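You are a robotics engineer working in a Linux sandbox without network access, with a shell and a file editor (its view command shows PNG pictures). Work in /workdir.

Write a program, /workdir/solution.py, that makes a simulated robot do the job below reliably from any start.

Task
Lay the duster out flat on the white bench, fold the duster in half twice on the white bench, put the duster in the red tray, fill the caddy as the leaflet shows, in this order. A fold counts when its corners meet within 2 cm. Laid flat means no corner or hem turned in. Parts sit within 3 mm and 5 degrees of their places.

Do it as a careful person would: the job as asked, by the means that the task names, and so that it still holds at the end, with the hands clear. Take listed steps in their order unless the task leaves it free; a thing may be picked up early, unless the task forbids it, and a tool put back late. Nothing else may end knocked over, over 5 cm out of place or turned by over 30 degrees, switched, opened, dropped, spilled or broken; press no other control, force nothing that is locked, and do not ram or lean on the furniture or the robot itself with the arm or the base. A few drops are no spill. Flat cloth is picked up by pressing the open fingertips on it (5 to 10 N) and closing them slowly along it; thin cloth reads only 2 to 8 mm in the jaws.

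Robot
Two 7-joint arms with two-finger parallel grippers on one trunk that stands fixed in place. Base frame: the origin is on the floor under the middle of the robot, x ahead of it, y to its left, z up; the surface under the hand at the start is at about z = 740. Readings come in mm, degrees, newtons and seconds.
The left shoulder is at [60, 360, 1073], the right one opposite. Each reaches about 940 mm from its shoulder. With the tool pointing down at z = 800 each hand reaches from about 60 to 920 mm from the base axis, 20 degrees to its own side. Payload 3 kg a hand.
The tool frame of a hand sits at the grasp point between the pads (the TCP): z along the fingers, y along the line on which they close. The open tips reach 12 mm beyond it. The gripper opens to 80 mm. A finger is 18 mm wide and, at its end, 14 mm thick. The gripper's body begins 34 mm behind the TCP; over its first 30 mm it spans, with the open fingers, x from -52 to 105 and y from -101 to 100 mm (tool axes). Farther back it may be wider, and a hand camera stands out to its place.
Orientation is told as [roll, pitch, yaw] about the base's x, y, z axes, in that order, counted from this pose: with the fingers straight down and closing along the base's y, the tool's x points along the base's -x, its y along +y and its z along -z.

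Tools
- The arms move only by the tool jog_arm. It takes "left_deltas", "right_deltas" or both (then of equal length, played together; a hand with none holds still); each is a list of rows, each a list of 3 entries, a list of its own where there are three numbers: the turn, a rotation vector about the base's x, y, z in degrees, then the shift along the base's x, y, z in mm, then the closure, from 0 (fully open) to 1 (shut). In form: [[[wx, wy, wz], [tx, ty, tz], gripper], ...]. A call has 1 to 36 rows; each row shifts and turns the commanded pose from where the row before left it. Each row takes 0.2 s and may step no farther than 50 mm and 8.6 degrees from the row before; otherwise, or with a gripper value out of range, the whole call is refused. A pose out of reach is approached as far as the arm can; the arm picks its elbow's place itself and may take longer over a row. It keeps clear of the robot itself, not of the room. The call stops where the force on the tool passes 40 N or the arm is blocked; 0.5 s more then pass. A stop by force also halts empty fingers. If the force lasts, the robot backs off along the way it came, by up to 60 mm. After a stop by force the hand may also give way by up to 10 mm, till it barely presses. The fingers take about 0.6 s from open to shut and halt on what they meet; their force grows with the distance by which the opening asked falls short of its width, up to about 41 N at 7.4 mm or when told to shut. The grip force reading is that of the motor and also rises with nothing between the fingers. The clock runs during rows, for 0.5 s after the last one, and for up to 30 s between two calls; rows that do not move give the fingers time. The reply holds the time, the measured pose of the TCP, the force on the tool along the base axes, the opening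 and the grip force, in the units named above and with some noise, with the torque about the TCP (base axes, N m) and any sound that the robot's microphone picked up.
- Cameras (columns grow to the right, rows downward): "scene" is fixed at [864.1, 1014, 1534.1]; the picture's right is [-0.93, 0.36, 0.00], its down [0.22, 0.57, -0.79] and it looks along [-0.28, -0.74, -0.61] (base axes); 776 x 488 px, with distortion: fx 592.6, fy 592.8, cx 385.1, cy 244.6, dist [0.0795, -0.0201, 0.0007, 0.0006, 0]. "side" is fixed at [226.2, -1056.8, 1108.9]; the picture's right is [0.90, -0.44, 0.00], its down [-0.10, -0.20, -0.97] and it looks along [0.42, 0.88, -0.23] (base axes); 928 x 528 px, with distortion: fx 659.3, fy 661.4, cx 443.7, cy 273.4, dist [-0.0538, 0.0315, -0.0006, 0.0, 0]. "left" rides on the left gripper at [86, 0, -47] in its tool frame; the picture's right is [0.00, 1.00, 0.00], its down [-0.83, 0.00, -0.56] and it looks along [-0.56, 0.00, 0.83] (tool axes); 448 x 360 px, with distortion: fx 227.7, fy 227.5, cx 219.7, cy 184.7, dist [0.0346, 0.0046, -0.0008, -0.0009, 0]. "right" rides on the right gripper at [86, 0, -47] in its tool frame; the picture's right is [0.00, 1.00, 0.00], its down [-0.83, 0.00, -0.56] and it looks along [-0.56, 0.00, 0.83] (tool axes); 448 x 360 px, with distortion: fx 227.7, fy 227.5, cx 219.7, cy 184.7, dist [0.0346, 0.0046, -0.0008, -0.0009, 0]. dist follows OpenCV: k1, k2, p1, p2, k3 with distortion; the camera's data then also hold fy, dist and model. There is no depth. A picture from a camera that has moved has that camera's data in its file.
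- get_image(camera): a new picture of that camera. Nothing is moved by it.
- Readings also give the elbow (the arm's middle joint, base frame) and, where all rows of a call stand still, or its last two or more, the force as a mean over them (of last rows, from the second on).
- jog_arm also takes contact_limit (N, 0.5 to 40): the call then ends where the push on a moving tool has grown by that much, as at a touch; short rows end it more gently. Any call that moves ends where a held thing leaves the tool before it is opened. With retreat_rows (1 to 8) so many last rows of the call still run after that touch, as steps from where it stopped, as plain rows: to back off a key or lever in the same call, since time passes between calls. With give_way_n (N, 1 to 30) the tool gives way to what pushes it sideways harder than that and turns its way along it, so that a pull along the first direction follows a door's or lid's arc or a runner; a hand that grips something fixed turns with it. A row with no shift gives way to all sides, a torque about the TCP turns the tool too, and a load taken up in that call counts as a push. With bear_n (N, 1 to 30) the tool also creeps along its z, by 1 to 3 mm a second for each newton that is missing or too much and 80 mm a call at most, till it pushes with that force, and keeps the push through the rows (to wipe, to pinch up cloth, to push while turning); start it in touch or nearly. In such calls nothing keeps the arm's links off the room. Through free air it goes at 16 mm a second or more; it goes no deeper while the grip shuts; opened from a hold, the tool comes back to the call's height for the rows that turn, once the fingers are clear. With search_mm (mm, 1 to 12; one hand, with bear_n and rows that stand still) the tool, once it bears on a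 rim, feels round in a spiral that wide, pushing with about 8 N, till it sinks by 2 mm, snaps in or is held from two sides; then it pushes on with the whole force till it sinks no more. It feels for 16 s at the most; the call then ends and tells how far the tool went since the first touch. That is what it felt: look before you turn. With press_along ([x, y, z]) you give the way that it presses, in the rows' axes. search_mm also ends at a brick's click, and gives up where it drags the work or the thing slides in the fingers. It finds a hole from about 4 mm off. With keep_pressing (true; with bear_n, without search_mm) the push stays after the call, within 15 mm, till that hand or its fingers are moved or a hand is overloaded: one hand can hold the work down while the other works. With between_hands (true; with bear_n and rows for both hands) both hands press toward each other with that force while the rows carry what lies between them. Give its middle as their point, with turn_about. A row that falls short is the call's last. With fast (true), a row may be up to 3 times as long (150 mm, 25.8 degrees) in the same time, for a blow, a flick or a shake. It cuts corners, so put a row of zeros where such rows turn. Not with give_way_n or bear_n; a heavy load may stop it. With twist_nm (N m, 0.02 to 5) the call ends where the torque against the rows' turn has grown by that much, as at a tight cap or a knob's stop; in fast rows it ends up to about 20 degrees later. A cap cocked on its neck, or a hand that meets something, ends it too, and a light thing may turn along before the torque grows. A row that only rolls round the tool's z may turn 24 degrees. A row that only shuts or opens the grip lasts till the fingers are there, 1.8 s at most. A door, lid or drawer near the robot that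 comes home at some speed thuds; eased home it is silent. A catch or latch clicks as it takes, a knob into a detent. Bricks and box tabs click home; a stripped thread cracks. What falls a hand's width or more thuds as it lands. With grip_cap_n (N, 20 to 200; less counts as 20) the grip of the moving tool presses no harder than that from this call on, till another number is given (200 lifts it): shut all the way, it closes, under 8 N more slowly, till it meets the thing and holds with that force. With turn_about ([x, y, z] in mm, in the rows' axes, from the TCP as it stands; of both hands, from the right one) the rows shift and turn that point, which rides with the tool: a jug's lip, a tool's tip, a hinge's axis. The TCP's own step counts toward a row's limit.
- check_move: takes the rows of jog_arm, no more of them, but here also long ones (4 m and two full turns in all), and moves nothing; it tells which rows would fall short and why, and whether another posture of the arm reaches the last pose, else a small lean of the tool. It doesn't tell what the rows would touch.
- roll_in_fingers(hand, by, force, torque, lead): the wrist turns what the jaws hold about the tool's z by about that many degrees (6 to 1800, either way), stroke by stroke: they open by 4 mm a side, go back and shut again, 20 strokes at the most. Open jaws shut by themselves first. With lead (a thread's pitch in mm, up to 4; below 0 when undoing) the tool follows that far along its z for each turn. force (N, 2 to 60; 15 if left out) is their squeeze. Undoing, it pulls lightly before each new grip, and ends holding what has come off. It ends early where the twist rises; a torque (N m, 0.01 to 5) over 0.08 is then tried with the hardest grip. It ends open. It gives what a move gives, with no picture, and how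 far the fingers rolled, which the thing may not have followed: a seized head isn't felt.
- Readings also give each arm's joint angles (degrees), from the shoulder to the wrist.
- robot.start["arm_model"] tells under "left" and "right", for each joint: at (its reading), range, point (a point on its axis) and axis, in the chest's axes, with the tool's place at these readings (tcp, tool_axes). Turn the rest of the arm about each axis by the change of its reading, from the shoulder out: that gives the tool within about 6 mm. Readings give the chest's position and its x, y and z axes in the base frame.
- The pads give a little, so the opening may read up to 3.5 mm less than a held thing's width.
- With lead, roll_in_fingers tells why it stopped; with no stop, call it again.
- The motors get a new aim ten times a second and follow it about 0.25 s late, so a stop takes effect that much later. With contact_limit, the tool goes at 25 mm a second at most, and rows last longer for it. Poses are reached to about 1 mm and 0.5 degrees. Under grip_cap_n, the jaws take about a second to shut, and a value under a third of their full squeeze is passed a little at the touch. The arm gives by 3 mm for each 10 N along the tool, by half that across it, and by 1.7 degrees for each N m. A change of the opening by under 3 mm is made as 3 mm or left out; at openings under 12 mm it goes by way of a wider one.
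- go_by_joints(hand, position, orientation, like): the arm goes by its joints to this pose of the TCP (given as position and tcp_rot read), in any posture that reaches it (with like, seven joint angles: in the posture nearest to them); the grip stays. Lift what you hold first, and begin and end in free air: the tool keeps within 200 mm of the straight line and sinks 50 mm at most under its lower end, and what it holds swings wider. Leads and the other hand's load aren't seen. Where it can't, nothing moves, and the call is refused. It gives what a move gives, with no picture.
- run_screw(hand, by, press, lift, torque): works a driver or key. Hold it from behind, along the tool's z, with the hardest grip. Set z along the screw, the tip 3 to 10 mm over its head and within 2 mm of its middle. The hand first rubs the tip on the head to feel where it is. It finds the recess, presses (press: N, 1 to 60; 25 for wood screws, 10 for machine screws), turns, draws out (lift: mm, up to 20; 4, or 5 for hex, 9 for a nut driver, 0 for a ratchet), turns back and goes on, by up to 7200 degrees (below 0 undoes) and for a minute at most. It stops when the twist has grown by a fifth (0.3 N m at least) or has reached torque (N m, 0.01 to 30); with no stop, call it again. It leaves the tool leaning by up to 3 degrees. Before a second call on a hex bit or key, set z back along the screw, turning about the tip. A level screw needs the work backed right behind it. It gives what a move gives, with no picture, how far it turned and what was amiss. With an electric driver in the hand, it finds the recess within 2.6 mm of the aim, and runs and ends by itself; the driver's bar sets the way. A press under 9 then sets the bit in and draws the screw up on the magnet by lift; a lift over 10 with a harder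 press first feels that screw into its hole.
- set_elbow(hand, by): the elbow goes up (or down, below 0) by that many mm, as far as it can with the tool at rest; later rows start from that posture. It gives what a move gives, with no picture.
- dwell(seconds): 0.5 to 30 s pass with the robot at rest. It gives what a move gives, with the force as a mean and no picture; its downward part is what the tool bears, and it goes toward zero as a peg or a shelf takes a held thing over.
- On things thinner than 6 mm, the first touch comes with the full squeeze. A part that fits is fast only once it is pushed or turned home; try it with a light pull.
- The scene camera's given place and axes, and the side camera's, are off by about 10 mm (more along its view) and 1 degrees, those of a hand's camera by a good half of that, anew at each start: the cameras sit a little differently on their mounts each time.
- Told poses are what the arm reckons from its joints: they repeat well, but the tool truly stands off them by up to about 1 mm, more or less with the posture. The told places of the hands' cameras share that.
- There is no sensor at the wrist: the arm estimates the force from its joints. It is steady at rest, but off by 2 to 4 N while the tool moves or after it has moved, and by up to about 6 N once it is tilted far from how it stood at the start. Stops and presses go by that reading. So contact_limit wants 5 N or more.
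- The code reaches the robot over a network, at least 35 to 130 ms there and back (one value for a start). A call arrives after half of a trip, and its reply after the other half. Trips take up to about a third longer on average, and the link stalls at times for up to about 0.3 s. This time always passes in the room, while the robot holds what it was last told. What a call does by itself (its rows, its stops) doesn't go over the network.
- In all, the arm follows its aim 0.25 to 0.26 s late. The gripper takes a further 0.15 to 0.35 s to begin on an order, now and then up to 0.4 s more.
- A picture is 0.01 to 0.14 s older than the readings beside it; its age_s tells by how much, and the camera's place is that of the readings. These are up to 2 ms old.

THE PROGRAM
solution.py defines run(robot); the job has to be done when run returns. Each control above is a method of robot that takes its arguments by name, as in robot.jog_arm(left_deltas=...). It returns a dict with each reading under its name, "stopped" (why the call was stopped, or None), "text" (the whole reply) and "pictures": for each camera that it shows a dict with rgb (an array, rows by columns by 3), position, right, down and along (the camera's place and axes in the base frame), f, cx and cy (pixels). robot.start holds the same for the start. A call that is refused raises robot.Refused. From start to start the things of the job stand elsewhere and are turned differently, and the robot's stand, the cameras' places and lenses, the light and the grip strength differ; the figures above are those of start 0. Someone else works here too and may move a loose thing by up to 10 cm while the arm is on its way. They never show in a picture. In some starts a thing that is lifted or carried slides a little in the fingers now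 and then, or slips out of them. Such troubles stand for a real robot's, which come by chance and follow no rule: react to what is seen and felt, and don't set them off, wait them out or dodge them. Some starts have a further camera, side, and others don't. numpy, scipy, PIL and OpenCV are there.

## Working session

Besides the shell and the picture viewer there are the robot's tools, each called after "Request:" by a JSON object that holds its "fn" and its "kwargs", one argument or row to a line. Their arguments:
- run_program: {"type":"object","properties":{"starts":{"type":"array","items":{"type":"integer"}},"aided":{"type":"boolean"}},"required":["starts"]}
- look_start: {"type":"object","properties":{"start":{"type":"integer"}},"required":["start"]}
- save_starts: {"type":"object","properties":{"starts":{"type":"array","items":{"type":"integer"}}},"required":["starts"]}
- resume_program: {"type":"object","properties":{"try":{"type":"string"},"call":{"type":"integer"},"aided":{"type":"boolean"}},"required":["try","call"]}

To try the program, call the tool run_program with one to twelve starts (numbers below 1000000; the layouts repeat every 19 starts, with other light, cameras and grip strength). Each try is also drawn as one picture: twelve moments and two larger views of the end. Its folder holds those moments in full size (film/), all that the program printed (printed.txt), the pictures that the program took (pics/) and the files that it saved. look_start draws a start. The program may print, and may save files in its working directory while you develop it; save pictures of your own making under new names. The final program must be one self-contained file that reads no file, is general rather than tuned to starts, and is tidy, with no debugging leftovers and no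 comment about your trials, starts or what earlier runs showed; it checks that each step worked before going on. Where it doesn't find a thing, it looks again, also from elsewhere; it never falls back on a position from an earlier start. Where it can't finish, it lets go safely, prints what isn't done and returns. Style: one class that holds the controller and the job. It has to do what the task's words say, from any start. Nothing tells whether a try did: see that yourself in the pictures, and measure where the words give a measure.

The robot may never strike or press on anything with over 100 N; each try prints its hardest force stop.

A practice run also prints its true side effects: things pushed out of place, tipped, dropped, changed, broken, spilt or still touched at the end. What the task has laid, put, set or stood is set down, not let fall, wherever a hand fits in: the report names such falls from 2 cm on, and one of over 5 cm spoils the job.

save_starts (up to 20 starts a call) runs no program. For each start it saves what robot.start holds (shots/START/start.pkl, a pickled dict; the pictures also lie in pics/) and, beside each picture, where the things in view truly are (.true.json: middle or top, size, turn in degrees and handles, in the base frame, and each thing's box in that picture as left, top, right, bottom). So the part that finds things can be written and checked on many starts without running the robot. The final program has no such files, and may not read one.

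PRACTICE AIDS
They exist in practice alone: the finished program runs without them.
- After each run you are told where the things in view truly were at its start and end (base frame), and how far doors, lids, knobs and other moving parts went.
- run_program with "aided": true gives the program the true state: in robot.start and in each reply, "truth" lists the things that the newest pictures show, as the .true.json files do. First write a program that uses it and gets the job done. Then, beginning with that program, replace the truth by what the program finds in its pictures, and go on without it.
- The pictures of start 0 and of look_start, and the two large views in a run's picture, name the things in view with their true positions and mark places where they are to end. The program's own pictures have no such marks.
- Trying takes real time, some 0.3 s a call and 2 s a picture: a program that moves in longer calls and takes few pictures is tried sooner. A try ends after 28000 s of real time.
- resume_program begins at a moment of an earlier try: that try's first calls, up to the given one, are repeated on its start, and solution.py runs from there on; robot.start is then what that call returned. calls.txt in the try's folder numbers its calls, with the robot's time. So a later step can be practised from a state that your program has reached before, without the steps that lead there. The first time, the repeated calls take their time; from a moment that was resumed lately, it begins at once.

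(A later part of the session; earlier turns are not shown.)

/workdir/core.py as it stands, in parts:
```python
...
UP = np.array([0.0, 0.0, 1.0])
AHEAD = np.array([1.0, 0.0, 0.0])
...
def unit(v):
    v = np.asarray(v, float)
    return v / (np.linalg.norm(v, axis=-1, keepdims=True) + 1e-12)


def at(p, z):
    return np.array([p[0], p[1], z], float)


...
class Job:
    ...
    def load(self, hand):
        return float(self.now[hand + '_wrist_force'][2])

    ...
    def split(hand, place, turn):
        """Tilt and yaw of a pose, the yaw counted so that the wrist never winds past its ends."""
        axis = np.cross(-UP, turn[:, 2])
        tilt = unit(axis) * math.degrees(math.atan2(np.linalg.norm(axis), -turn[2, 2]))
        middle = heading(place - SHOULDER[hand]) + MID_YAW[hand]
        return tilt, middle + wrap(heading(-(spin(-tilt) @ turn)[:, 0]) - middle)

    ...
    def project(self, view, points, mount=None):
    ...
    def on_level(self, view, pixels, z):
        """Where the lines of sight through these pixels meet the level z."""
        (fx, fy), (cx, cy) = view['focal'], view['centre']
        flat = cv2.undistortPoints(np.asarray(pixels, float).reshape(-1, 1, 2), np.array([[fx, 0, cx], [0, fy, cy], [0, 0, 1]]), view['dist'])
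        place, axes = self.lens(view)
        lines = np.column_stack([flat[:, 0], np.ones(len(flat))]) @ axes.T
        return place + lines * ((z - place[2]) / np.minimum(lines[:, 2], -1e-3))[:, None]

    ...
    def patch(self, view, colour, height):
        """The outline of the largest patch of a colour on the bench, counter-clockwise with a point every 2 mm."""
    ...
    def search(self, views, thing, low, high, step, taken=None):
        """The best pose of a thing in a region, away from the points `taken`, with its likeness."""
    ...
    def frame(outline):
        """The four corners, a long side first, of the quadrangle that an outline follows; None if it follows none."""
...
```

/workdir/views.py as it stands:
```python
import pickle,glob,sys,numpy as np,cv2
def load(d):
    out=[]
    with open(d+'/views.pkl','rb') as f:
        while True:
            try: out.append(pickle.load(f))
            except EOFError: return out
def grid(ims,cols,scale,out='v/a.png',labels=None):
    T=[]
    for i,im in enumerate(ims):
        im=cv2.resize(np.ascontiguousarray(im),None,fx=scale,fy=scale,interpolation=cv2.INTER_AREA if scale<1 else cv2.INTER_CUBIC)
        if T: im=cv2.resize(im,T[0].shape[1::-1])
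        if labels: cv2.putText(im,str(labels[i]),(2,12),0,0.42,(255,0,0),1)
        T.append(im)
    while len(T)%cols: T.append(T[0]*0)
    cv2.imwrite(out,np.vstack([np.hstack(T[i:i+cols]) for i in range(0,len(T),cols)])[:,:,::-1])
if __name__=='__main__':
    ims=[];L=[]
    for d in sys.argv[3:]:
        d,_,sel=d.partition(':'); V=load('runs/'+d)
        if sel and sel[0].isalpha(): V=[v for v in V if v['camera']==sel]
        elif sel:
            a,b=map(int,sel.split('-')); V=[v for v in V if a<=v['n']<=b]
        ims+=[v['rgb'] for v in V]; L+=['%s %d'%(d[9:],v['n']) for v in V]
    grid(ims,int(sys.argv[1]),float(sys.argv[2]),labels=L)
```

```bash
cd /workdir && for d in runs/02[6-9]_* runs/03[0-5]_*; do echo $d; grep -E '>>' $d/log.txt | cut -c17-150; done
```

```text
runs/026_start71
 >> start L1 [373, -45, 741] [[-1, -6, 6], [19, -340, 6], [22, -336, 0]] 2d 341 3d 341 top 754.0
 >> gathered 37 50 10 4 1.0 0.0 w 2.9
 >> refused L1 [374, -45, 741] [[-2, -7, 6], [25, -338, 13], [21, -328, 2]] 2d 339 3d 339 top 757.0
 >> gathered 37 50 10 4 1.0 0.0 w 2.6
 >> refused L1 [374, -46, 741] [[-1, -7, 6], [21, -338, 7], [21, -328, 0]] 2d 339 3d 339 top 759.0
 >> gathered 60 80 12 3 1.0 0.0 w 3.4
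 >> refused L1 [374, -46, 741] [[-1, -7, 6], [17, -326, 0], [14, -312, 0]] 2d 326 3d 326 top 761.0
 >> gathered 37 50 10 4 1.0 0.0 w 10.9
 >> folded tilt 20 L1 [379, -46, 741] [[-1, -7, 6], [131, -124, 30], [127, -183, 28]] 2d 223 3d 225 top 791.0
 >> gathered 41 50 8 0 1.0 0.0 w 3.1
 >> gathered L1 [384, -35, 741] [[0, -6, 4], [119, -134, 44], [100, -175, 51]] 2d 202 3d 208 top 798.0
 >> hauled L1 [383, -239, 741] [[0, -4, 5], [116, -70, 37], [97, -191, 52]] 2d 214 3d 220 top 797.0
 >> reopened L1 [384, -239, 741] [[0, -4, 6], [115, -72, 37], [106, -208, 0]] 2d 233 3d 233 top 786.0
runs/027_start71
 >> start L1 [373, -45, 741] [[-1, -6, 6], [19, -340, 6], [22, -336, 0]] 2d 341 3d 341 top 754.0
 >> nipped 50 8 0 1.0 w 3.9
 >> a L1 [372, -47, 741] [[-1, -7, 6], [24, -299, 23], [30, -300, 20]] 2d 301 3d 302 top 777.0
 >> a dropped L1 [372, -47, 741] [[-1, -7, 6], [21, -305, 3], [25, -316, 0]] 2d 317 3d 317 top 761.0
 >> nipped 80 20 0 1.0 w 3.9
 >> b L1 [375, -119, 741] [[0, -11, 4], [17, -235, 3], [21, -246, 0]] 2d 247 3d 247 top 790.0
 >> b dropped L1 [367, -94, 741] [[1, -15, 1], [25, -260, 3], [29, -271, 0]] 2d 273 3d 273 top 776.0
runs/028_start71
 >> start L1 [373, -45, 741] [[-1, -6, 6], [19, -340, 6], [22, -336, 0]] 2d 341 3d 341 top 754.0
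 >> nipped 50 4 0 1.0 w 2.6
 >> a L1 [373, -49, 741] [[-1, -7, 6], [28, -325, 33], [23, -331, 1]] 2d 332 3d 332 top 776.0
 >> a dropped L1 [373, -49, 741] [[-1, -7, 6], [23, -337, 4], [22, -332, 0]] 2d 338 3d 338 top 758.0
 >> nipped 50 4 0 1.0 w 3.1
 >> b L1 [401, -62, 780] [[7, -3, 16], [-5, -324, -35], [-6, -319, -39]] 2d 324 3d 326 top 796.0
 >> b dropped L1 [382, -47, 741] [[-4, -4, 5], [14, -339, 4], [13, -333, 0]] 2d 339 3d 339 top 758.0
runs/029_start71
 >> start L1 [373, -45, 741] [[-1, -6, 6], [19, -340, 6], [22, -336, 0]] 2d 341 3d 341 top 754.0
 >> nipped 50 6 0 1.0 w 3.4
 >> a L1 [371, -51, 741] [[-2, -7, 6], [21, -298, 22], [29, -298, 18]] 2d 299 3d 300 top 777.0
 >> folded tilt 15 L1 [371, -50, 741] [[-1, -6, 6], [1, -17, 22], [13, -34, 23]] 2d 36 3d 43 top 774.0
runs/030_start71
 >> start L1 [373, -45, 741] [[-1, -6, 6], [19, -340, 6], [22, -336, 0]] 2d 341 3d 341 top 754.0
 >> slewed L1 [374, -265, 741] [[7, -2, 6], [336, -21, 6], [332, -18, 0]] 2d 337 3d 337 top 754.0
runs/031_start71
 >> start L1 [374, -265, 741] [[7, -2, 6], [336, -21, 6], [332, -18, 0]] 2d 337 3d 337 top 754.0
 >> folded L1 [376, -266, 741] [[17, -7, 5], [331, -15, 13], [329, -18, 0]] 2d 331 3d 332 top 759.0
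runs/032_start71
 >> start L1 [373, -45, 741] [[-1, -6, 6], [19, -340, 6], [22, -336, 0]] 2d 341 3d 341 top 754.0
 >> slewed L1 [421, -325, 741] [[7, 1, 6], [319, 103, 6], [316, 104, 0]] 2d 335 3d 335 top 750.0
 >> folded L1 [423, -324, 741] [[6, 1, 4], [7, 12, 7], [135, 159, 25]] 2d 209 3d 210 top 766.0
runs/033_start71
 >> start L1 [373, -45, 741] [[-1, -6, 6], [19, -340, 6], [22, -336, 0]] 2d 341 3d 341 top 754.0
 >> slewed L1 [383, -292, 741] [[7, -1, 6], [335, 35, 6], [331, 37, 0]] 2d 337 3d 337 top 754.0
 >> nipped 80 15 {'left': 3.4, 'right': 3.9}
 >> nipped L1 [411, -281, 741] [[12, -1, 5], [274, 20, 6], [286, 29, 2]] 2d 287 3d 287 top 791.0
 >> lifted L1 [492, -263, 779] [[-3, -13, 22], [37, -19, 20], [17, -13, 2]] 2d 42 3d 46 top 961.0
 >> laid L1 [550, -263, 741] [[-9, -9, 18], [48, -6, 0], [6, -10, 0]] 2d 57 3d 60 top 792.0
 >> released L1 [547, -264, 741] [[-4, -9, 19], [51, -6, 0], [8, -9, 0]] 2d 55 3d 58 top 779.0
runs/034_start71
 >> start L1 [373, -45, 741] [[-1, -6, 6], [19, -340, 6], [22, -336, 0]] 2d 341 3d 341 top 754.0
 >> slewed L1 [410, -315, 741] [[7, 0, 6], [326, 82, 6], [321, 84, 0]] 2d 336 3d 336 top 753.0
 >> nipped 50 12 {'left': 2.9, 'right': 3.4}
 >> nipped L1 [415, -310, 741] [[7, 0, 6], [281, 87, 31], [284, 75, 12]] 2d 294 3d 296 top 780.0
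 >> laid L1 [415, -310, 741] [[7, 0, 6], [26, 18, 32], [34, 8, 14]] 2d 35 3d 45 top 782.0
 >> released L1 [415, -310, 741] [[6, -1, 1], [-9, -4, 8], [14, 5, 17]] 2d 25 3d 26 top 765.0
runs/035_start71
 >> start L1 [415, -310, 741] [[6, -1, 1], [-9, -4, 8], [14, 5, 17]] 2d 25 3d 26 top 765.0
 >> slewed L1 [468, 24, 741] [[-3, -6, 1], [-2, 9, 8], [3, -16, 17]] 2d 25 3d 27 top 765.0
 >> ready L1 [468, 24, 741] [[-3, -6, 1], [-2, 9, 8], [3, -16, 17]] 2d 25 3d 27 top 765.0
```

```bash
cd /workdir && cat f1.py | head -40; python3 - <<'E'
import glob,re,numpy as np
def arr(l): 
    return np.array(eval(re.search(r'\[\[.*\]\]',l).group(0)))
for d in sorted(glob.glob('runs/025_*'))+sorted(glob.glob('runs/023_*')):
    L=open(d+'/log.txt').read().split('\n'); last=None
    for i,l in enumerate(L):
        if 'TRUE' in l or 'AFTER' in l: last=arr(l[16:])
        if 'FOLDING 2' in l:
            info=[x for x in L[max(0,i-6):i] if 'fold1' in x][-1][16:]
            nxt=[]; 
            for x in L[i+1:]:
                nxt.append(x)
                if 'TRUE' in x: break
            if 'TRUE' not in nxt[-1]: continue
            a=arr(nxt[-1][16:]); w=[x for x in nxt if 'pinched' in x]; w=re.findall(r'\d+\.\d',w[0][16:]) if w else None
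            taut=any('TAUT' in x for x in nxt)
            mv=np.linalg.norm(a-last,axis=1); k=np.argsort(mv)
            if mv.max()<200: print(d[5:],info,'MISS',w); continue
            bot=sorted(k[:2],key=lambda q:-last[q,1]); top=sorted(k[2:],key=lambda q:-last[q,1])
            u=(last[bot].mean(0)-last[top].mean(0))*[1,1,0]; u=u/np.linalg.norm(u); v=np.array([u[1],-u[0],0]); v*=np.sign(v[1]); M=np.column_stack([u,v])
            f=lambda x:(x@M).round().astype(int).tolist()
            print(d[5:],info[6:].ljust(18),l[27:36],'T' if taut else ' ',w,'botshift',f(a[bot]-last[bot]),'top-goal',f(a[top]-last[bot]),'top-bot',f(a[top]-a[bot]),'z',a[top,2]-740)
E
```

```text
import sys, glob, re, ast, numpy as np
def lines(d):
    L = [re.match(r'\[\s*(\d+)\s+([\d.]+)\|\s*(\d+)\] (.*)', l) for l in open(d + '/log.txt')]
    return [(int(m[1]), m[4]) for m in L if m]
def true(s): return np.array(ast.literal_eval(s[s.find('[['):s.find(']]') + 2]), float)
def unit(v): return v / np.linalg.norm(v)
if __name__ == '__main__':
  for d in sorted(sum((glob.glob('runs/' + g) for g in sys.argv[1].split(',')), [])):
    L = lines(d)
    for i, (n, s) in enumerate(L):
        if s.startswith('FOLDING 2'):
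            nx = [t for _, t in L[i+1:] if t.startswith(('pinched', 'fold1', 'TRUE', 'spread'))]
            if not nx or not nx[0].startswith('pinched') or '0.0' in nx[0] or len(nx) < 2: continue
            A = true([t for _, t in L[:i] if t.startswith('TRUE')][-1]); f = [t for _, t in L[:i] if t.startswith('fold1')][-1]
            way = int(f.split()[1]); k = np.argsort(A[:, 0] * way); bot, top = k[:2], k[2:]
            bot = bot[np.argsort(-A[bot, 1])]; top = top[np.argsort(-A[top, 1])]
            u = unit((A[bot].sum(0) - A[top].sum(0)) * [1, 1, 0]); v = unit((A[bot[0]] - A[bot[1]]) * [1, 1, 0]); M = np.column_stack([u, v, [0, 0, 1]])
            out = '%s %3d %s | %s | %s bottom moved %s' % (d[5:8] + d[14:], n, f[6:], s[10:19], '/'.join(re.findall(r': ([\d.]+)', nx[0])), ((true(nx[1]) - A)[bot] @ M)[:, :2].round().astype(int).tolist())
            for _, t in L[i+1:]:
                if t.startswith(('fold', 'spread', 'DO')) : break
                if t.startswith('TRUE'):
                    B = true(t); e = (B[top] - B[bot]) @ M * [[1, -1, 1], [1, 1, 1]]; out += '\n      over,in,up %s max2d %.0f' % (e.round().astype(int).tolist(), np.linalg.norm(e[:, :2], axis=1).max())
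                if t.startswith('sheet'): out += '  ' + t[t.find(']]') + 3:][-62:]
            print(out)
025_start69  1 13 4 lean 10    tilt 15.0 T ['1.9', '2.6'] botshift [[-5, 1], [-7, 1]] top-goal [[-8, 2], [2, 13]] top-bot [[-3, 1], [9, 12]] z [18 16]
025_start69  fold1 1 13 4 lean 10 MISS ['0.0', '2.2']
025_start69  fold1 1 13 4 lean 10 MISS ['0.0', '2.6']
025_start70  1 13 4 lean 10    tilt 15.0   ['1.8', '1.8'] botshift [[-5, -1], [3, 0]] top-goal [[-7, -3], [3, 3]] top-bot [[-2, -2], [0, 3]] z [4 6]
025_start70  fold1 1 13 4 lean 10 MISS ['0.0', '2.8']
025_start70  1 13 7 lean 10    tilt 15.0 T ['2.5', '2.5'] botshift [[1, 0], [1, 0]] top-goal [[2, -2], [-1, 8]] top-bot [[1, -2], [-2, 8]] z [13  8]
025_start71  1 13 4 lean 10    tilt 15.0 T ['2.1', '1.8'] botshift [[6, -3], [-8, -1]] top-goal [[2, -11], [-4, -6]] top-bot [[-4, -8], [4, -5]] z [11  6]
025_start71  1 13 4 lean 10    tilt 0.0    ['1.8', '1.8'] botshift [[7, -1], [-7, -2]] top-goal [[3, 1], [-5, 4]] top-bot [[-4, 2], [2, 6]] z [ 2 11]
025_start72  fold1 1 13 4 lean 10 MISS ['0.0', '1.7']
025_start72  fold1 1 13 7 lean 10 MISS ['0.0', '1.7']
025_start72  fold1 1 13 10 lean 10 MISS ['0.0', '2.0']
025_start72  1 13 13 lean 10   tilt 15.0   ['1.7', '2.0'] botshift [[-1, -1], [0, -1]] top-goal [[-20, -10], [8, 10]] top-bot [[-19, -9], [8, 11]] z [10  1]
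025_start73  1 13 4 lean 10    tilt 15.0   ['1.8', '1.8'] botshift [[2, -2], [-9, -3]] top-goal [[-13, 5], [-10, 5]] top-bot [[-15, 7], [-1, 8]] z [8 5]
025_start74  1 13 4 lean 10    tilt 15.0   ['1.9', '1.9'] botshift [[-15, 7], [-1, 7]] top-goal [[-16, -1], [14, 9]] top-bot [[-2, -8], [14, 2]] z [ 3 10]
025_start74  -1 13 4 lean 10   tilt 15.0 T ['1.9', '1.9'] botshift [[-11, 11], [-8, 2]] top-goal [[3, -5], [-17, -3]] top-bot [[13, -16], [-9, -6]] z [1 4]
025_start75  -1 35 4 lean 20   tilt 0 {' T ['2.4', '1.8'] botshift [[-4, 2], [-2, -1]] top-goal [[-18, -31], [-16, -18]] top-bot [[-14, -32], [-15, -17]] z [17  4]
025_start75  fold1 1 13 4 lean 20 MISS ['2.4', '0.0']
025_start75  -1 13 4 lean 10   tilt 0.0  T ['1.8', '2.1'] botshift [[3, 0], [2, -11]] top-goal [[-4, 7], [-10, 7]] top-bot [[-7, 7], [-12, 18]] z [12 15]
025_start76  1 13 4 lean 10    tilt 15.0   ['2.1', '2.1'] botshift [[-7, -1], [-8, -2]] top-goal [[-12, -2], [-14, 1]] top-bot [[-5, -1], [-6, 3]] z [5 3]
025_start77  1 13 4 lean 10    tilt 0.0  T ['2.0', '2.0'] botshift [[-4, -4], [-3, -3]] top-goal [[-12, 8], [14, 20]] top-bot [[-8, 12], [17, 23]] z [9 1]
025_start77  fold1 -1 13 4 lean 10 MISS ['1.8', '0.0']
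025_start77  1 13 7 lean 0     tilt 0.0    ['2.0', '1.5'] botshift [[3, -1], [-9, -4]] top-goal [[-18, 13], [-11, 5]] top-bot [[-21, 14], [-3, 9]] z [2 5]
025_start78  1 13 4 lean 10    tilt 15.0 T ['2.0', '1.7'] botshift [[-2, -1], [-9, -1]] top-goal [[-4, 1], [0, 6]] top-bot [[-2, 2], [9, 7]] z [17  4]
025_start78  1 13 4 lean 10    tilt 15.0 T ['2.0', '2.4'] botshift [[-13, 0], [-18, 0]] top-goal [[-5, -22], [1, 0]] top-bot [[8, -21], [19, 0]] z [11  9]
025_start79  -1 13 4 lean 10   tilt 0.0  T ['2.0', '2.0'] botshift [[-8, 6], [-5, 2]] top-goal [[-15, -10], [0, 3]] top-bot [[-7, -17], [5, 1]] z [11 13]
025_start79  -1 35 7 lean 10   tilt 0.0  T ['7.9', '2.6'] botshift [[2, 1], [0, 0]] top-goal [[2, 8], [0, 18]] top-bot [[0, 7], [0, 18]] z [17  5]
025_start80  fold1 -1 13 4 lean 10 MISS ['0.0', '1.4']
025_start80  1 13 4 lean 10    tilt 15.0 T ['2.4', '2.4'] botshift [[-4, -1], [2, 3]] top-goal [[7, -10], [-15, 6]] top-bot [[11, -9], [-17, 3]] z [11 19]
025_start80  1 13 4 lean 10    tilt 15.0   ['1.8', '1.8'] botshift [[-6, -3], [-5, -3]] top-goal [[-13, 0], [-3, 5]] top-bot [[-7, 3], [2, 8]] z [5 1]
023_start57  1 55 8 True       tilt 15.0   ['2.1', '1.8'] botshift [[-10, 0], [3, -1]] top-goal [[-5, -6], [24, 21]] top-bot [[5, -6], [21, 22]] z [ 4 14]
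023_start57  -1 35 8 True      tilt 0.0    ['2.3', '2.3'] botshift [[-13, 5], [-2, 3]] top-goal [[-24, -3], [-42, 0]] top-bot [[-11, -7], [-40, -3]] z [ 7 12]
023_start57  fold1 -1 35 8 True MISS ['0.0', '0.0']
023_start57  -1 35 13 True     tilt 0.0    ['2.3', '2.3'] botshift [[-4, 0], [5, 2]] top-goal [[-49, 0], [-39, 3]] top-bot [[-45, 0], [-44, 0]] z [11  6]
023_start57  1 13 4 True       tilt 0.0    ['2.3', '1.8'] botshift [[-4, 1], [-6, -2]] top-goal [[-7, 4], [5, 3]] top-bot [[-3, 3], [11, 5]] z [31 14]
023_start58  -1 13 4 True      tilt 0.0    ['1.9', '1.9'] botshift [[-3, 2], [3, -2]] top-goal [[-16, 4], [-7, 3]] top-bot [[-13, 2], [-10, 5]] z [18  3]
023_start59  fold1 -1 35 4 True MISS ['1.8', '0.0']
023_start59  fold1 -1 13 4 True MISS ['1.8', '0.0']
023_start59  fold1 -1 35 4 True MISS ['1.8', '0.0']
023_start59  fold1 -1 13 4 True MISS ['1.8', '0.0']
023_start59  1 13 4 True       tilt 0.0    ['1.9', '1.8'] botshift [[-4, -1], [-4, -3]] top-goal [[-10, -10], [-12, 1]] top-bot [[-6, -9], [-8, 4]] z [8 3]
023_start59  -1 13 8 True      tilt 0.0    ['2.2', '2.2'] botshift [[-4, 5], [0, -2]] top-goal [[-43, 2], [-37, -2]] top-bot [[-39, -3], [-37, 0]] z [ 9 20]
023_start60  -1 55 4 True      tilt 0.0    ['1.8', '2.0'] botshift [[5, -2], [-7, -1]] top-goal [[0, -11], [-10, 0]] top-bot [[-5, -10], [-3, 1]] z [3 4]
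023_start60  1 13 4 True       tilt 0.0    ['1.8', '2.0'] botshift [[5, -2], [-7, -1]] top-goal [[0, -11], [-10, 0]] top-bot [[-5, -10], [-3, 1]] z [3 4]
023_start61  1 55 8 True       tilt 15.0   ['1.9', '2.2'] botshift [[-8, 3], [9, 6]] top-goal [[0, -13], [-46, 20]] top-bot [[8, -16], [-55, 15]] z [11 21]
023_start61  -1 35 4 True      tilt 0.0    ['1.9', '2.2'] botshift [[-6, -8], [-18, -13]] top-goal [[-10, -8], [1, 6]] top-bot [[-4, 0], [19, 19]] z [19 17]
023_start62  1 13 4 True       tilt 0.0    ['1.8', '2.1'] botshift [[5, -3], [-8, 1]] top-goal [[-4, -2], [11, 12]] top-bot [[-9, 2], [19, 12]] z [6 2]
023_start62  -1 55 8 True      tilt 0.0    ['1.8', '1.8'] botshift [[-1, 3], [1, -4]] top-goal [[-17, 2], [-23, -2]] top-bot [[-16, -1], [-24, 2]] z [ 8 21]
023_start62  -1 13 8 True      tilt 0.0    ['1.8', '1.8'] botshift [[-1, 3], [1, -4]] top-goal [[-17, 2], [-23, -2]] top-bot [[-16, -1], [-24, 2]] z [ 8 21]
023_start63  1 13 4 True       tilt 15.0   ['2.4', '1.5'] botshift [[-7, 4], [-5, 3]] top-goal [[2, 5], [-14, 12]] top-bot [[9, 2], [-9, 10]] z [18  5]
023_start63  -1 13 4 True      tilt 15.0   ['1.8', '1.8'] botshift [[-9, 7], [1, 3]] top-goal [[-15, -16], [-10, -1]] top-bot [[-6, -24], [-11, -3]] z [4 6]
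023_start64  1 13 8 True       tilt 0.0    ['12.1', '2.4'] botshift [[-5, 3], [14, -4]] top-goal [[0, -17], [13, -14]] top-bot [[5, -20], [-1, -10]] z [14 12]
023_start64  -1 35 8 True      tilt 0.0    ['2.2', '1.9'] botshift [[-2, 2], [-6, -7]] top-goal [[-21, -1], [-24, 11]] top-bot [[-19, -3], [-18, 18]] z [5 4]
023_start65  1 13 8 True       tilt 15.0   ['1.8', '1.8'] botshift [[8, -2], [-4, -1]] top-goal [[-10, -4], [-18, 1]] top-bot [[-18, -2], [-14, 2]] z [6 3]
023_start65  -1 35 4 True      tilt 15.0   ['1.8', '2.4'] botshift [[-3, -4], [-7, -1]] top-goal [[-29, -13], [-3, 5]] top-bot [[-26, -9], [5, 7]] z [13  7]
023_start65  -1 13 4 True      tilt 15.0   ['1.8', '2.4'] botshift [[-3, -4], [-7, -1]] top-goal [[-29, -13], [-3, 5]] top-bot [[-26, -9], [5, 7]] z [13  7]
023_start65  1 13 4 True       tilt 15.0   ['1.8', '2.4'] botshift [[-3, -4], [-7, -1]] top-goal [[-29, -13], [-3, 5]] top-bot [[-26, -9], [5, 7]] z [13  7]
023_start65  -1 13 8 True      tilt 0.0    ['2.4', '2.1'] botshift [[-1, 0], [-4, -3]] top-goal [[-31, 0], [-58, 9]] top-bot [[-30, 1], [-55, 13]] z [27 27]
023_start65  1 13 8 True       tilt 0.0    ['8.8', '2.4'] botshift [[1, -2], [-1, 0]] top-goal [[-55, -5], [-51, 15]] top-bot [[-56, -3], [-50, 15]] z [20 20]
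023_start66  -1 13 8 True      tilt 0.0    ['2.6', '3.2'] botshift [[0, 0], [3, -3]] top-goal [[-37, -11], [-50, 11]] top-bot [[-37, -11], [-53, 14]] z [ 5 19]
023_start67  -1 13 4 True      tilt 15.0   ['2.6', '2.2'] botshift [[-314, 21], [-325, 9]] top-goal [[16, 32], [6, 30]] top-bot [[330, 11], [331, 21]] z [ 1 18]
023_start67  -1 13 4 True      tilt 15.0   ['2.6', '2.2'] botshift [[-314, 21], [-325, 9]] top-goal [[16, 32], [6, 30]] top-bot [[330, 11], [331, 21]] z [ 1 18]
023_start67  fold1 -1 35 4 True MISS ['0.0', '2.2']
023_start67  1 13 8 True       tilt 15.0   ['2.2', '2.6'] botshift [[-9, 3], [-5, 1]] top-goal [[-19, -1], [-15, 3]] top-bot [[-10, -3], [-10, 2]] z [17 22]
023_start67  -1 55 4 True      tilt 0.0    ['2.2', '2.2'] botshift [[-5, 4], [-6, -4]] top-goal [[6, -2], [-6, 3]] top-bot [[11, -7], [0, 7]] z [18 23]
023_start68  fold1 -1 35 4 True MISS ['2.2', '0.0']
023_start68  -1 35 4 True      tilt 0.0    ['1.9', '2.4'] botshift [[-4, 3], [0, 0]] top-goal [[-1, -10], [-1, 2]] top-bot [[3, -13], [-1, 2]] z [7 5]
```

```bash
cd /workdir && cat > cv.py <<'E'
import sys,glob,numpy as np,cv2
from views import load,grid
from core import *
def job(v):
    j=Job.__new__(Job); j.mount={v['camera']:v['mount']}; return j
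def rect(v,centre,u,half=60,z=746,res=2.5):
    j=job(v); w=np.cross(UP,u); a=np.arange(-half,half,1/res)
    P=at(centre,z)+a[None,:,None]*u+a[::-1,None,None]*w
    px=j.project(v,P).astype(np.float32)
    return cv2.remap(v['rgb'],px,None,cv2.INTER_CUBIC)
def samples(pattern,kind):
    for d in sorted(glob.glob('runs/'+pattern)):
        for v in load(d):
            t=v['truth'].get('duster')
            if not t or v['camera']!='right': continue
            c=np.array(t['own_corners'],float); D=np.linalg.norm(c[:,None,:2]-c[:,:2],axis=2); h=v['place'][2]-740
            if kind==2 and D.max()<130 and 0.2<t['lies_open']<0.31 and abs(h-310)<12: yield d,v,c,[0,1,2,3]
            if kind==1 and 0.45<t['lies_open']<0.56 and abs(h-380)<12:
                for k in range(4):
                    for m in range(k):
                        if D[k,m]<45: yield d,v,c,[k,m]
if __name__=='__main__':
    ims=[];L=[]
    for d,v,c,ks in samples(sys.argv[1],int(sys.argv[2])):
        low=c[ks][np.argmin(c[ks,2])]; mid=np.array(v['truth']['duster']['centre'],float)
        centre=low+np.sign(mid-low)*[25,25,0]
        im=rect(v,centre,AHEAD,55,res=2).astype(np.float32); g=np.log(im[...,:2].sum(2)+5); y=(im[...,0]-im[...,2])>0.35*im[...,0]
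        g=np.clip(128+(g-np.median(g[y]))*450,0,255); out=np.stack([g,g,g*np.where(y,0.7,1)],-1).astype(np.uint8).copy()
        for r,k in enumerate(np.array(ks)[np.argsort(c[ks,2])]):
            p=job(v).on_level(v,job(v).project(v,c[k][None]),746)[0]-centre
            cv2.circle(out,(int((p[0]+55)*2),int((55-p[1])*2)),2,[(0,0,255),(0,200,0),(255,0,255),(255,0,0)][r if len(ks)==4 else r*3],-1)
        ims.append(out); L.append(d[7:8]+d[14:]+' %d'%v['n'])
    a=int(sys.argv[3]) if len(sys.argv)>3 else 0
    print(len(ims)); grid(ims[a:a+40],8,1.0,labels=L[a:a+40])
E
python3 cv.py '025_*' 1; cp v/a.png v/b.png; python3 cv.py '025_*' 2
```

```text
114
44
```

View /workdir/v/b.png

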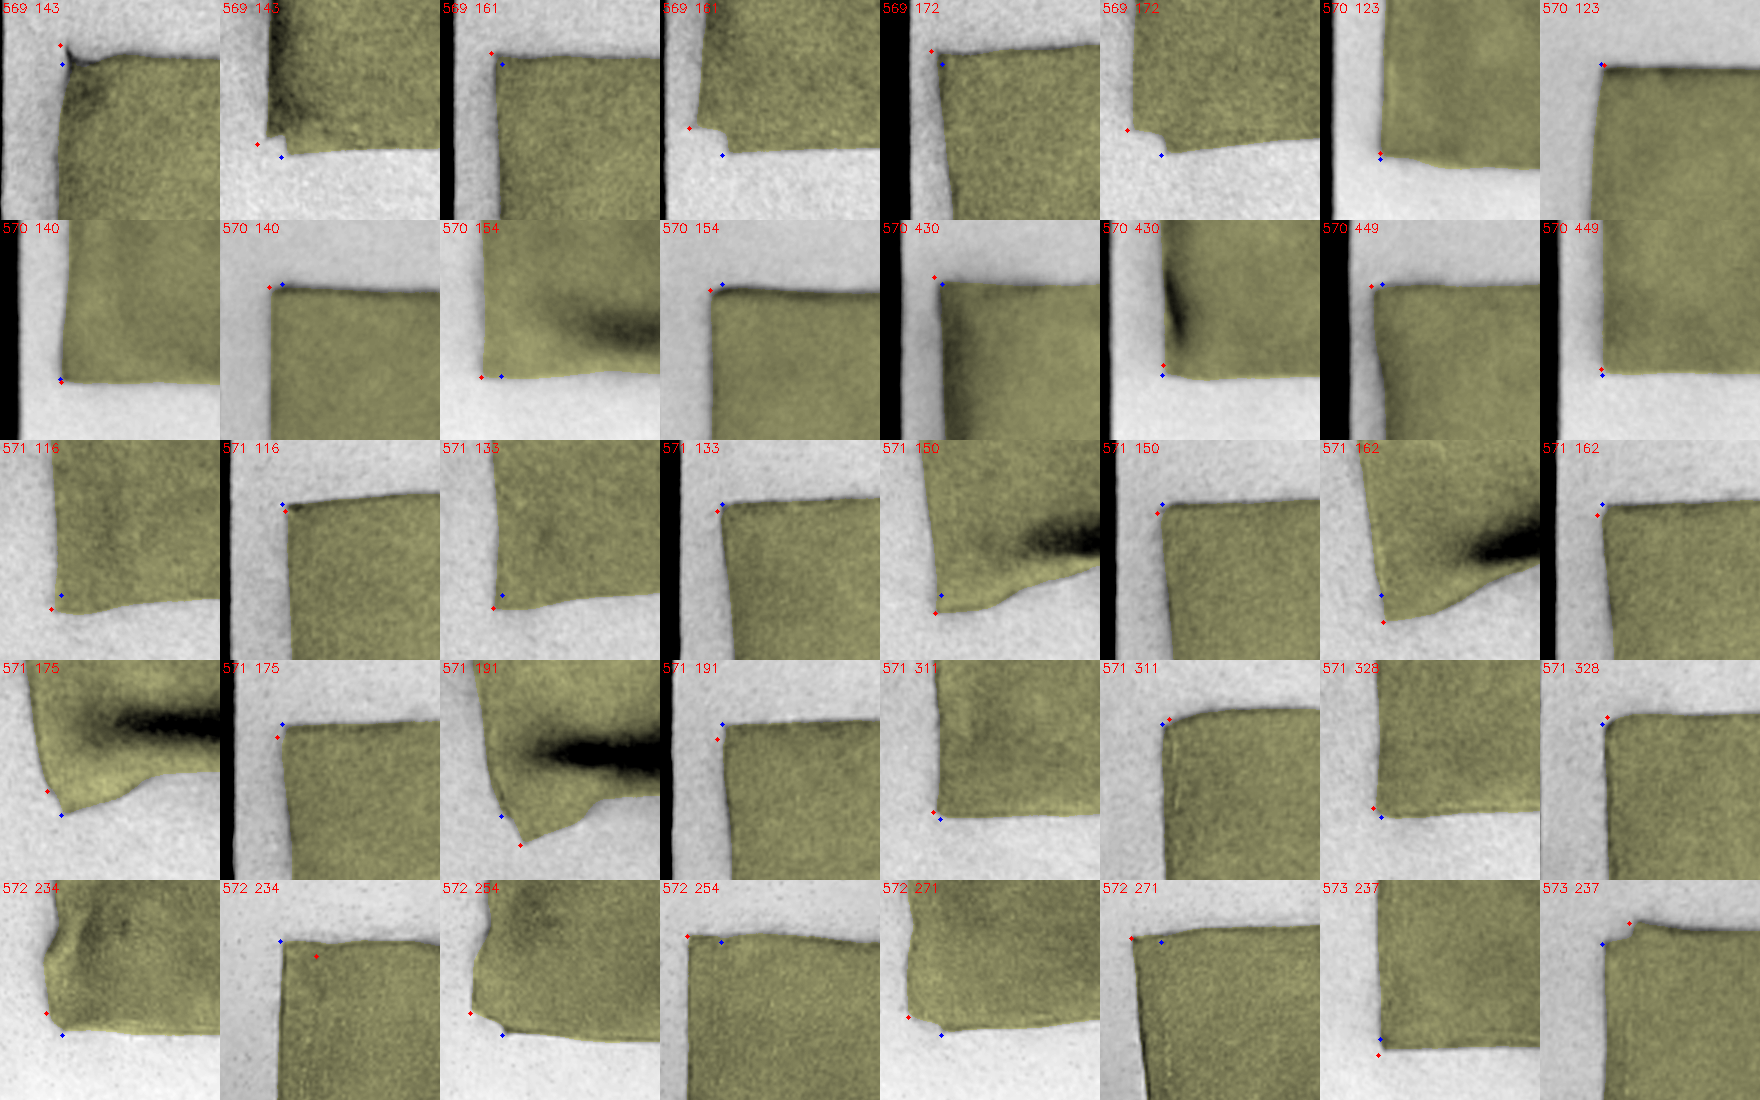

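View /workdir/v/a.png

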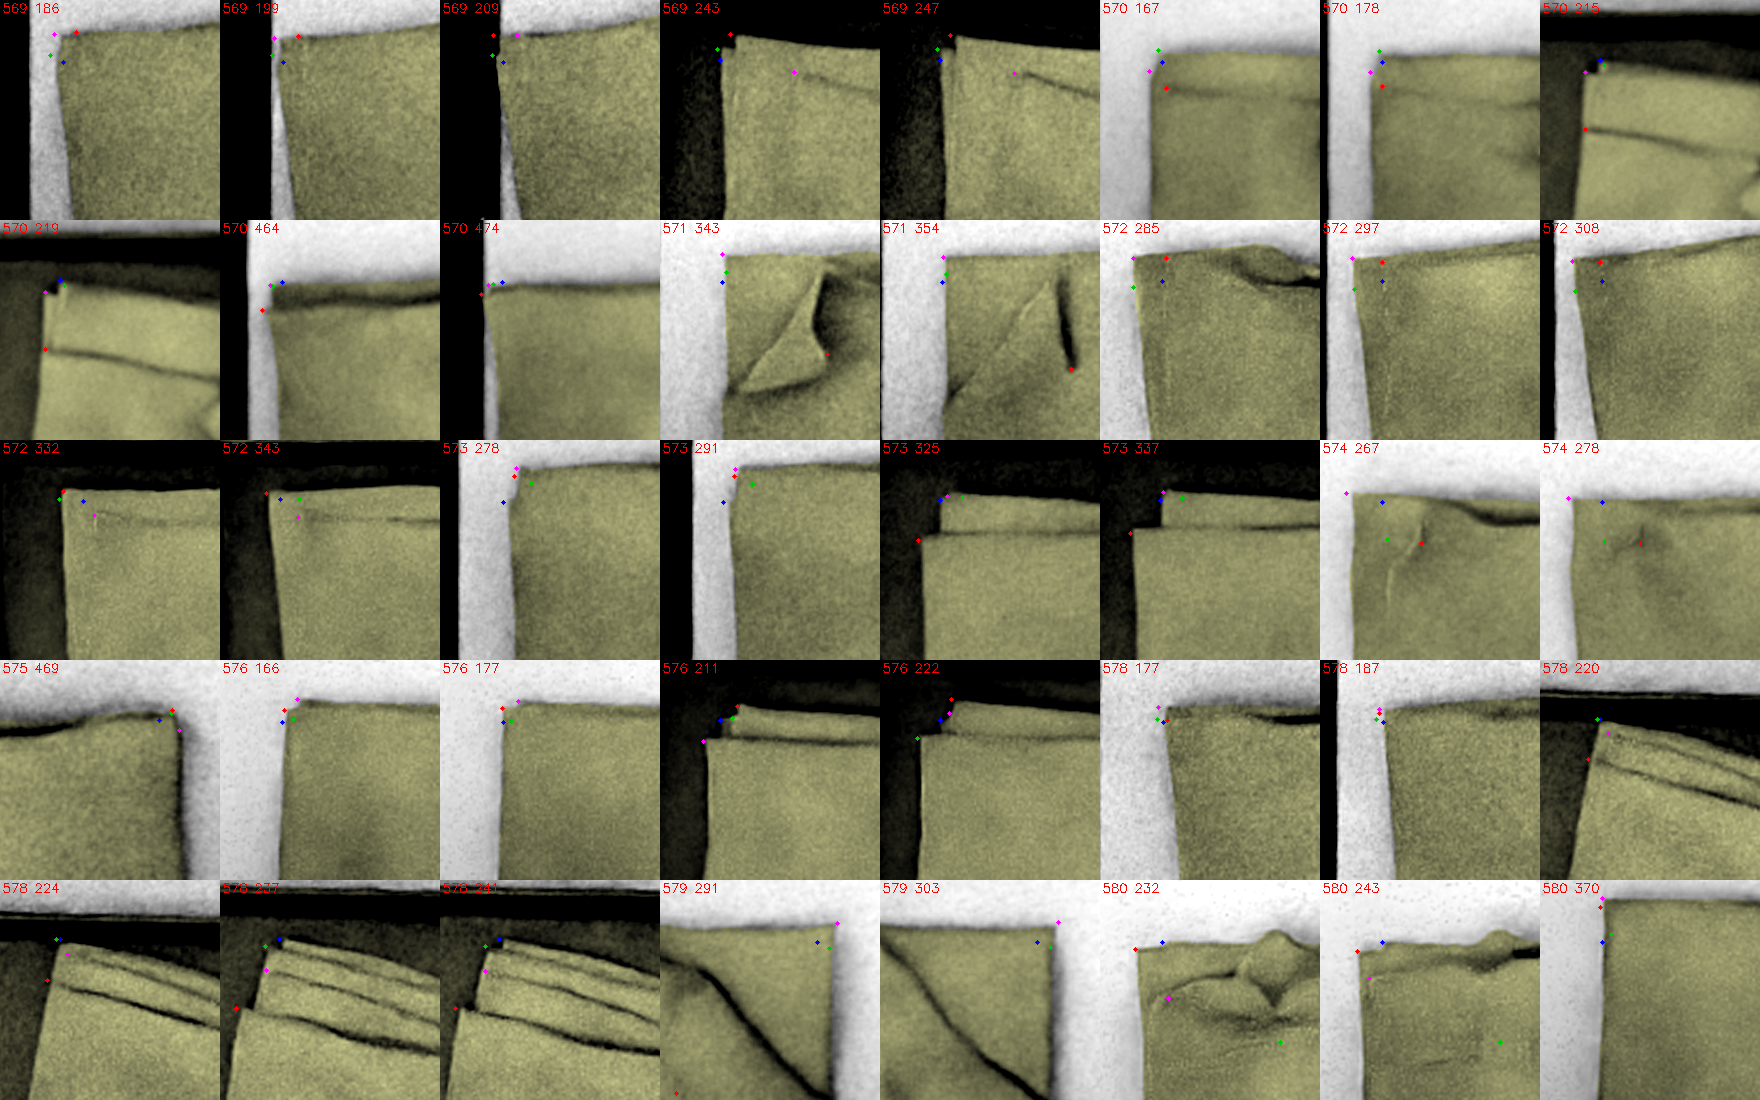

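```bash
cd /workdir && cat > t17.py <<'E'
from cv import *
rows=[]
for pat in ('023_*','025_*'):
  for d in sorted(glob.glob('runs/'+pat)):
    for v in load(d):
        t=v['truth'].get('duster')
        if not t or v['camera']!='right': continue
        c=np.array(t['own_corners'],float); h=v['place'][2]-740
        if not(0.45<t['lies_open']<0.56 and abs(h-380)<12): continue
        j=job(v); j.right_edge=None; o=j.patch(v,j.yellow,4.0)
        if o is None: continue
        b=j.frame(o)
        if b is None: continue
        mid=b.mean(0); long=unit(b[1]-b[0]+b[2]-b[3]); out=np.cross(UP,long); out*=np.sign((c.mean(0)-mid)@out); long*=np.sign(long[1])
        u,w=(o-mid)@long,(o-mid)@out; k=np.argsort(-c@long); res=[]
        for s,pair in ((1,k[:2]),(-1,k[2:])):
            lo,hi=pair[np.argsort(c[pair,2])]; dl=c[hi]-c[lo]
            near=(u*s>120); crease=np.percentile(w[near&(w<-50)],15); tip=w[near].max()
            res.append((tip-crease,dl@out,dl@long*s,c[hi,2]-740,(u*s)[w>45].max()-(u*s)[w<-45].max()))
        rows+=res
        print(d[7:8]+d[14:],v['n'],' '.join('W %.0f dx %3.0f dy %3.0f z %2.0f skew %3.0f|'%r for r in res),'len %.0f %.0f'%(np.ptp(u[w>45]),np.ptp(u[w<-45])))
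R=np.array(rows); 
import matplotlib
E
python3 t17.py 2>/dev/null | awk 'NR%1==0' | cut -c1-130 | grep '^5'
```

```text
569 143 W 165 dx  -3 dy   1 z 18 skew  -3| W 161 dx   9 dy -12 z 16 skew   0| len 340 342
569 161 W 169 dx   4 dy   3 z  7 skew  -6| W 166 dx  16 dy -15 z  4 skew  -0| len 340 346
569 172 W 169 dx   4 dy   4 z  7 skew  -6| W 166 dx  16 dy -14 z  2 skew   0| len 340 346
570 123 W 165 dx  -2 dy  -2 z  4 skew  -6| W 163 dx   0 dy  -3 z  6 skew  -1| len 337 343
570 140 W 167 dx   5 dy  -4 z  7 skew  -6| W 165 dx  -1 dy   1 z  6 skew  -2| len 336 344
570 154 W 167 dx   5 dy  -5 z  5 skew  -5| W 158 dx  10 dy   0 z  3 skew  -4| len 334 342
570 430 W 161 dx   1 dy  -2 z 13 skew  -3| W 163 dx  -2 dy  -8 z  8 skew  -1| len 337 341
570 449 W 166 dx   5 dy  -2 z  3 skew  -6| W 165 dx  -0 dy  -4 z  3 skew  -2| len 333 341
571 116 W 164 dx  -4 dy  -8 z 11 skew   0| W 165 dx   4 dy   5 z  6 skew   0| len 340 340
571 133 W 167 dx   1 dy  -6 z  7 skew   1| W 166 dx   3 dy   4 z  7 skew   0| len 341 340
571 150 W 166 dx   1 dy  -7 z  7 skew   1| W 153 dx   2 dy   6 z  8 skew   3| len 338 334
571 162 W 166 dx   1 dy  -8 z  7 skew   0| W 151 dx  -1 dy  11 z  7 skew  12| len 338 326
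571 175 W 166 dx   1 dy  -9 z  7 skew   0| W 158 dx  -6 dy  12 z  1 skew   0| len 337 336
571 191 W 166 dx   2 dy -10 z  7 skew   2| W 157 dx  -9 dy  14 z  3 skew   5| len 327 320
571 311 W 165 dx  -4 dy   2 z  2 skew  -1| W 166 dx   2 dy  -6 z 11 skew  -2| len 339 342
571 328 W 166 dx  -3 dy   3 z  2 skew  -0| W 167 dx   3 dy  -6 z  7 skew   0| len 342 342
572 234 W 167 dx -19 dy  -9 z 10 skew  -5| W 162 dx  -9 dy  11 z  1 skew  -3| len 333 341
572 254 W 168 dx -17 dy  -2 z  3 skew  -4| W 166 dx -16 dy  10 z  1 skew  -6| len 335 345
572 271 W 168 dx -15 dy  -3 z  3 skew  -4| W 167 dx -16 dy  10 z  1 skew  -4| len 337 345
573 237 W 167 dx -15 dy   7 z  8 skew   1| W 166 dx   1 dy   8 z  6 skew   1| len 341 339
573 254 W 166 dx -14 dy   8 z  6 skew   0| W 165 dx  -2 dy  -8 z  4 skew  -1| len 343 344
573 265 W 168 dx -15 dy   8 z  7 skew  -2| W 165 dx  -1 dy  -8 z  4 skew  -7| len 336 345
574 214 W 159 dx  -2 dy  -8 z  3 skew  -5| W 168 dx  14 dy  -2 z 10 skew  -5| len 338 348
574 233 W 168 dx  -3 dy -19 z  3 skew  -5| W 170 dx -19 dy   3 z  1 skew  -7| len 336 349
574 253 W 169 dx  -3 dy -19 z  3 skew  -3| W 168 dx -20 dy   2 z  1 skew  -5| len 336 344
574 466 W 165 dx  14 dy -15 z  1 skew  -4| W 167 dx  -9 dy   6 z  4 skew  -3| len 339 346
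575 224 W 165 dx -13 dy -33 z 17 skew   1| W 166 dx  14 dy -18 z 10 skew   1| len 343 341
575 242 W 166 dx  -3 dy -26 z 22 skew   1| W 167 dx  14 dy -17 z 11 skew   4| len 347 342
575 259 W 166 dx  -4 dy -26 z 22 skew   2| W 166 dx  16 dy -17 z 10 skew   3| len 346 340
575 272 W 166 dx  -4 dy -25 z 22 skew  -1| W 164 dx  22 dy -21 z 11 skew   4| len 343 340
575 438 W 166 dx   7 dy  -7 z 15 skew  -2| W 163 dx -12 dy -18 z 15 skew   1| len 338 340
575 455 W 167 dx   7 dy  -8 z 16 skew  -0| W 164 dx  -3 dy  -9 z 13 skew   0| len 340 340
576 132 W 165 dx  -5 dy  -1 z  5 skew  -3| W 165 dx  -6 dy  -3 z  3 skew  -1| len 336 340
576 152 W 166 dx  -6 dy   0 z  3 skew  -3| W 165 dx  -6 dy  -4 z  3 skew  -2| len 336 342
577 162 W 166 dx  -7 dy  13 z  9 skew   1| W 167 dx -19 dy  21 z  1 skew   2| len 347 344
577 181 W 167 dx  -6 dy  14 z  7 skew   2| W 169 dx -20 dy  20 z  1 skew   3| len 350 345
577 198 W 167 dx  -6 dy  13 z  8 skew   1| W 169 dx -20 dy  20 z  1 skew   2| len 348 345
577 289 W 153 dx -22 dy  14 z  2 skew   1| W 164 dx   3 dy   9 z  7 skew   1| len 336 334
577 312 W 160 dx -12 dy  15 z  6 skew  -0| W 165 dx   4 dy  11 z  5 skew   3| len 340 338
577 330 W 164 dx  -6 dy  16 z  7 skew  -2| W 166 dx   3 dy  12 z  5 skew   3| len 338 338
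577 346 W 164 dx  -8 dy  14 z  9 skew  -1| W 161 dx   1 dy -10 z  6 skew  -4| len 335 340
577 359 W 164 dx  -6 dy  12 z 10 skew  -1| W 161 dx  -1 dy  -7 z  6 skew  -4| len 334 339
577 372 W 164 dx  -6 dy  11 z 10 skew  -2| W 159 dx   0 dy  -8 z  6 skew  -5| len 332 338
577 385 W 164 dx  -6 dy  12 z 10 skew  -1| W 158 dx   0 dy  -8 z  6 skew  -3| len 331 334
578 143 W 162 dx  -2 dy   2 z 17 skew   2| W 166 dx   9 dy  -7 z  4 skew  -0| len 340 338
578 161 W 167 dx   2 dy   2 z  4 skew  -0| W 167 dx   7 dy  -7 z  3 skew  -1| len 339 340
578 446 W 164 dx   8 dy -21 z 11 skew  -6| W 167 dx  19 dy  -0 z  9 skew   1| len 336 342
578 464 W 169 dx  17 dy -14 z 11 skew  -5| W 170 dx -21 dy   1 z  1 skew  -3| len 336 345
578 475 W 167 dx  17 dy -13 z 11 skew  -6| W 171 dx -21 dy   1 z  1 skew  -2| len 337 344
579 259 W 162 dx  -6 dy -17 z 11 skew  -3| W 163 dx   5 dy  -1 z 13 skew  -6| len 333 341
579 277 W 166 dx   2 dy  -7 z 11 skew  -2| W 164 dx  -6 dy   8 z  7 skew  -4| len 335 341
579 480 W 163 dx   0 dy   7 z 17 skew  -4| W 163 dx   0 dy -18 z  5 skew  -5| len 327 336
580 189 W 167 dx  11 dy  -8 z 11 skew  -5| W 164 dx -17 dy  -3 z 19 skew   0| len 337 342
580 206 W 169 dx  11 dy  -7 z 10 skew  -5| W 166 dx  -5 dy   2 z 18 skew   3| len 342 343
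580 218 W 169 dx  11 dy  -6 z  9 skew  -4| W 166 dx  -5 dy   2 z 18 skew   3| len 342 342
580 337 W 166 dx  -7 dy   3 z  5 skew   1| W 164 dx  -2 dy   8 z  1 skew  -4| len 339 343
580 354 W 167 dx  -6 dy   5 z  4 skew   0| W 166 dx  -3 dy   6 z  1 skew  -2| len 342 344
```

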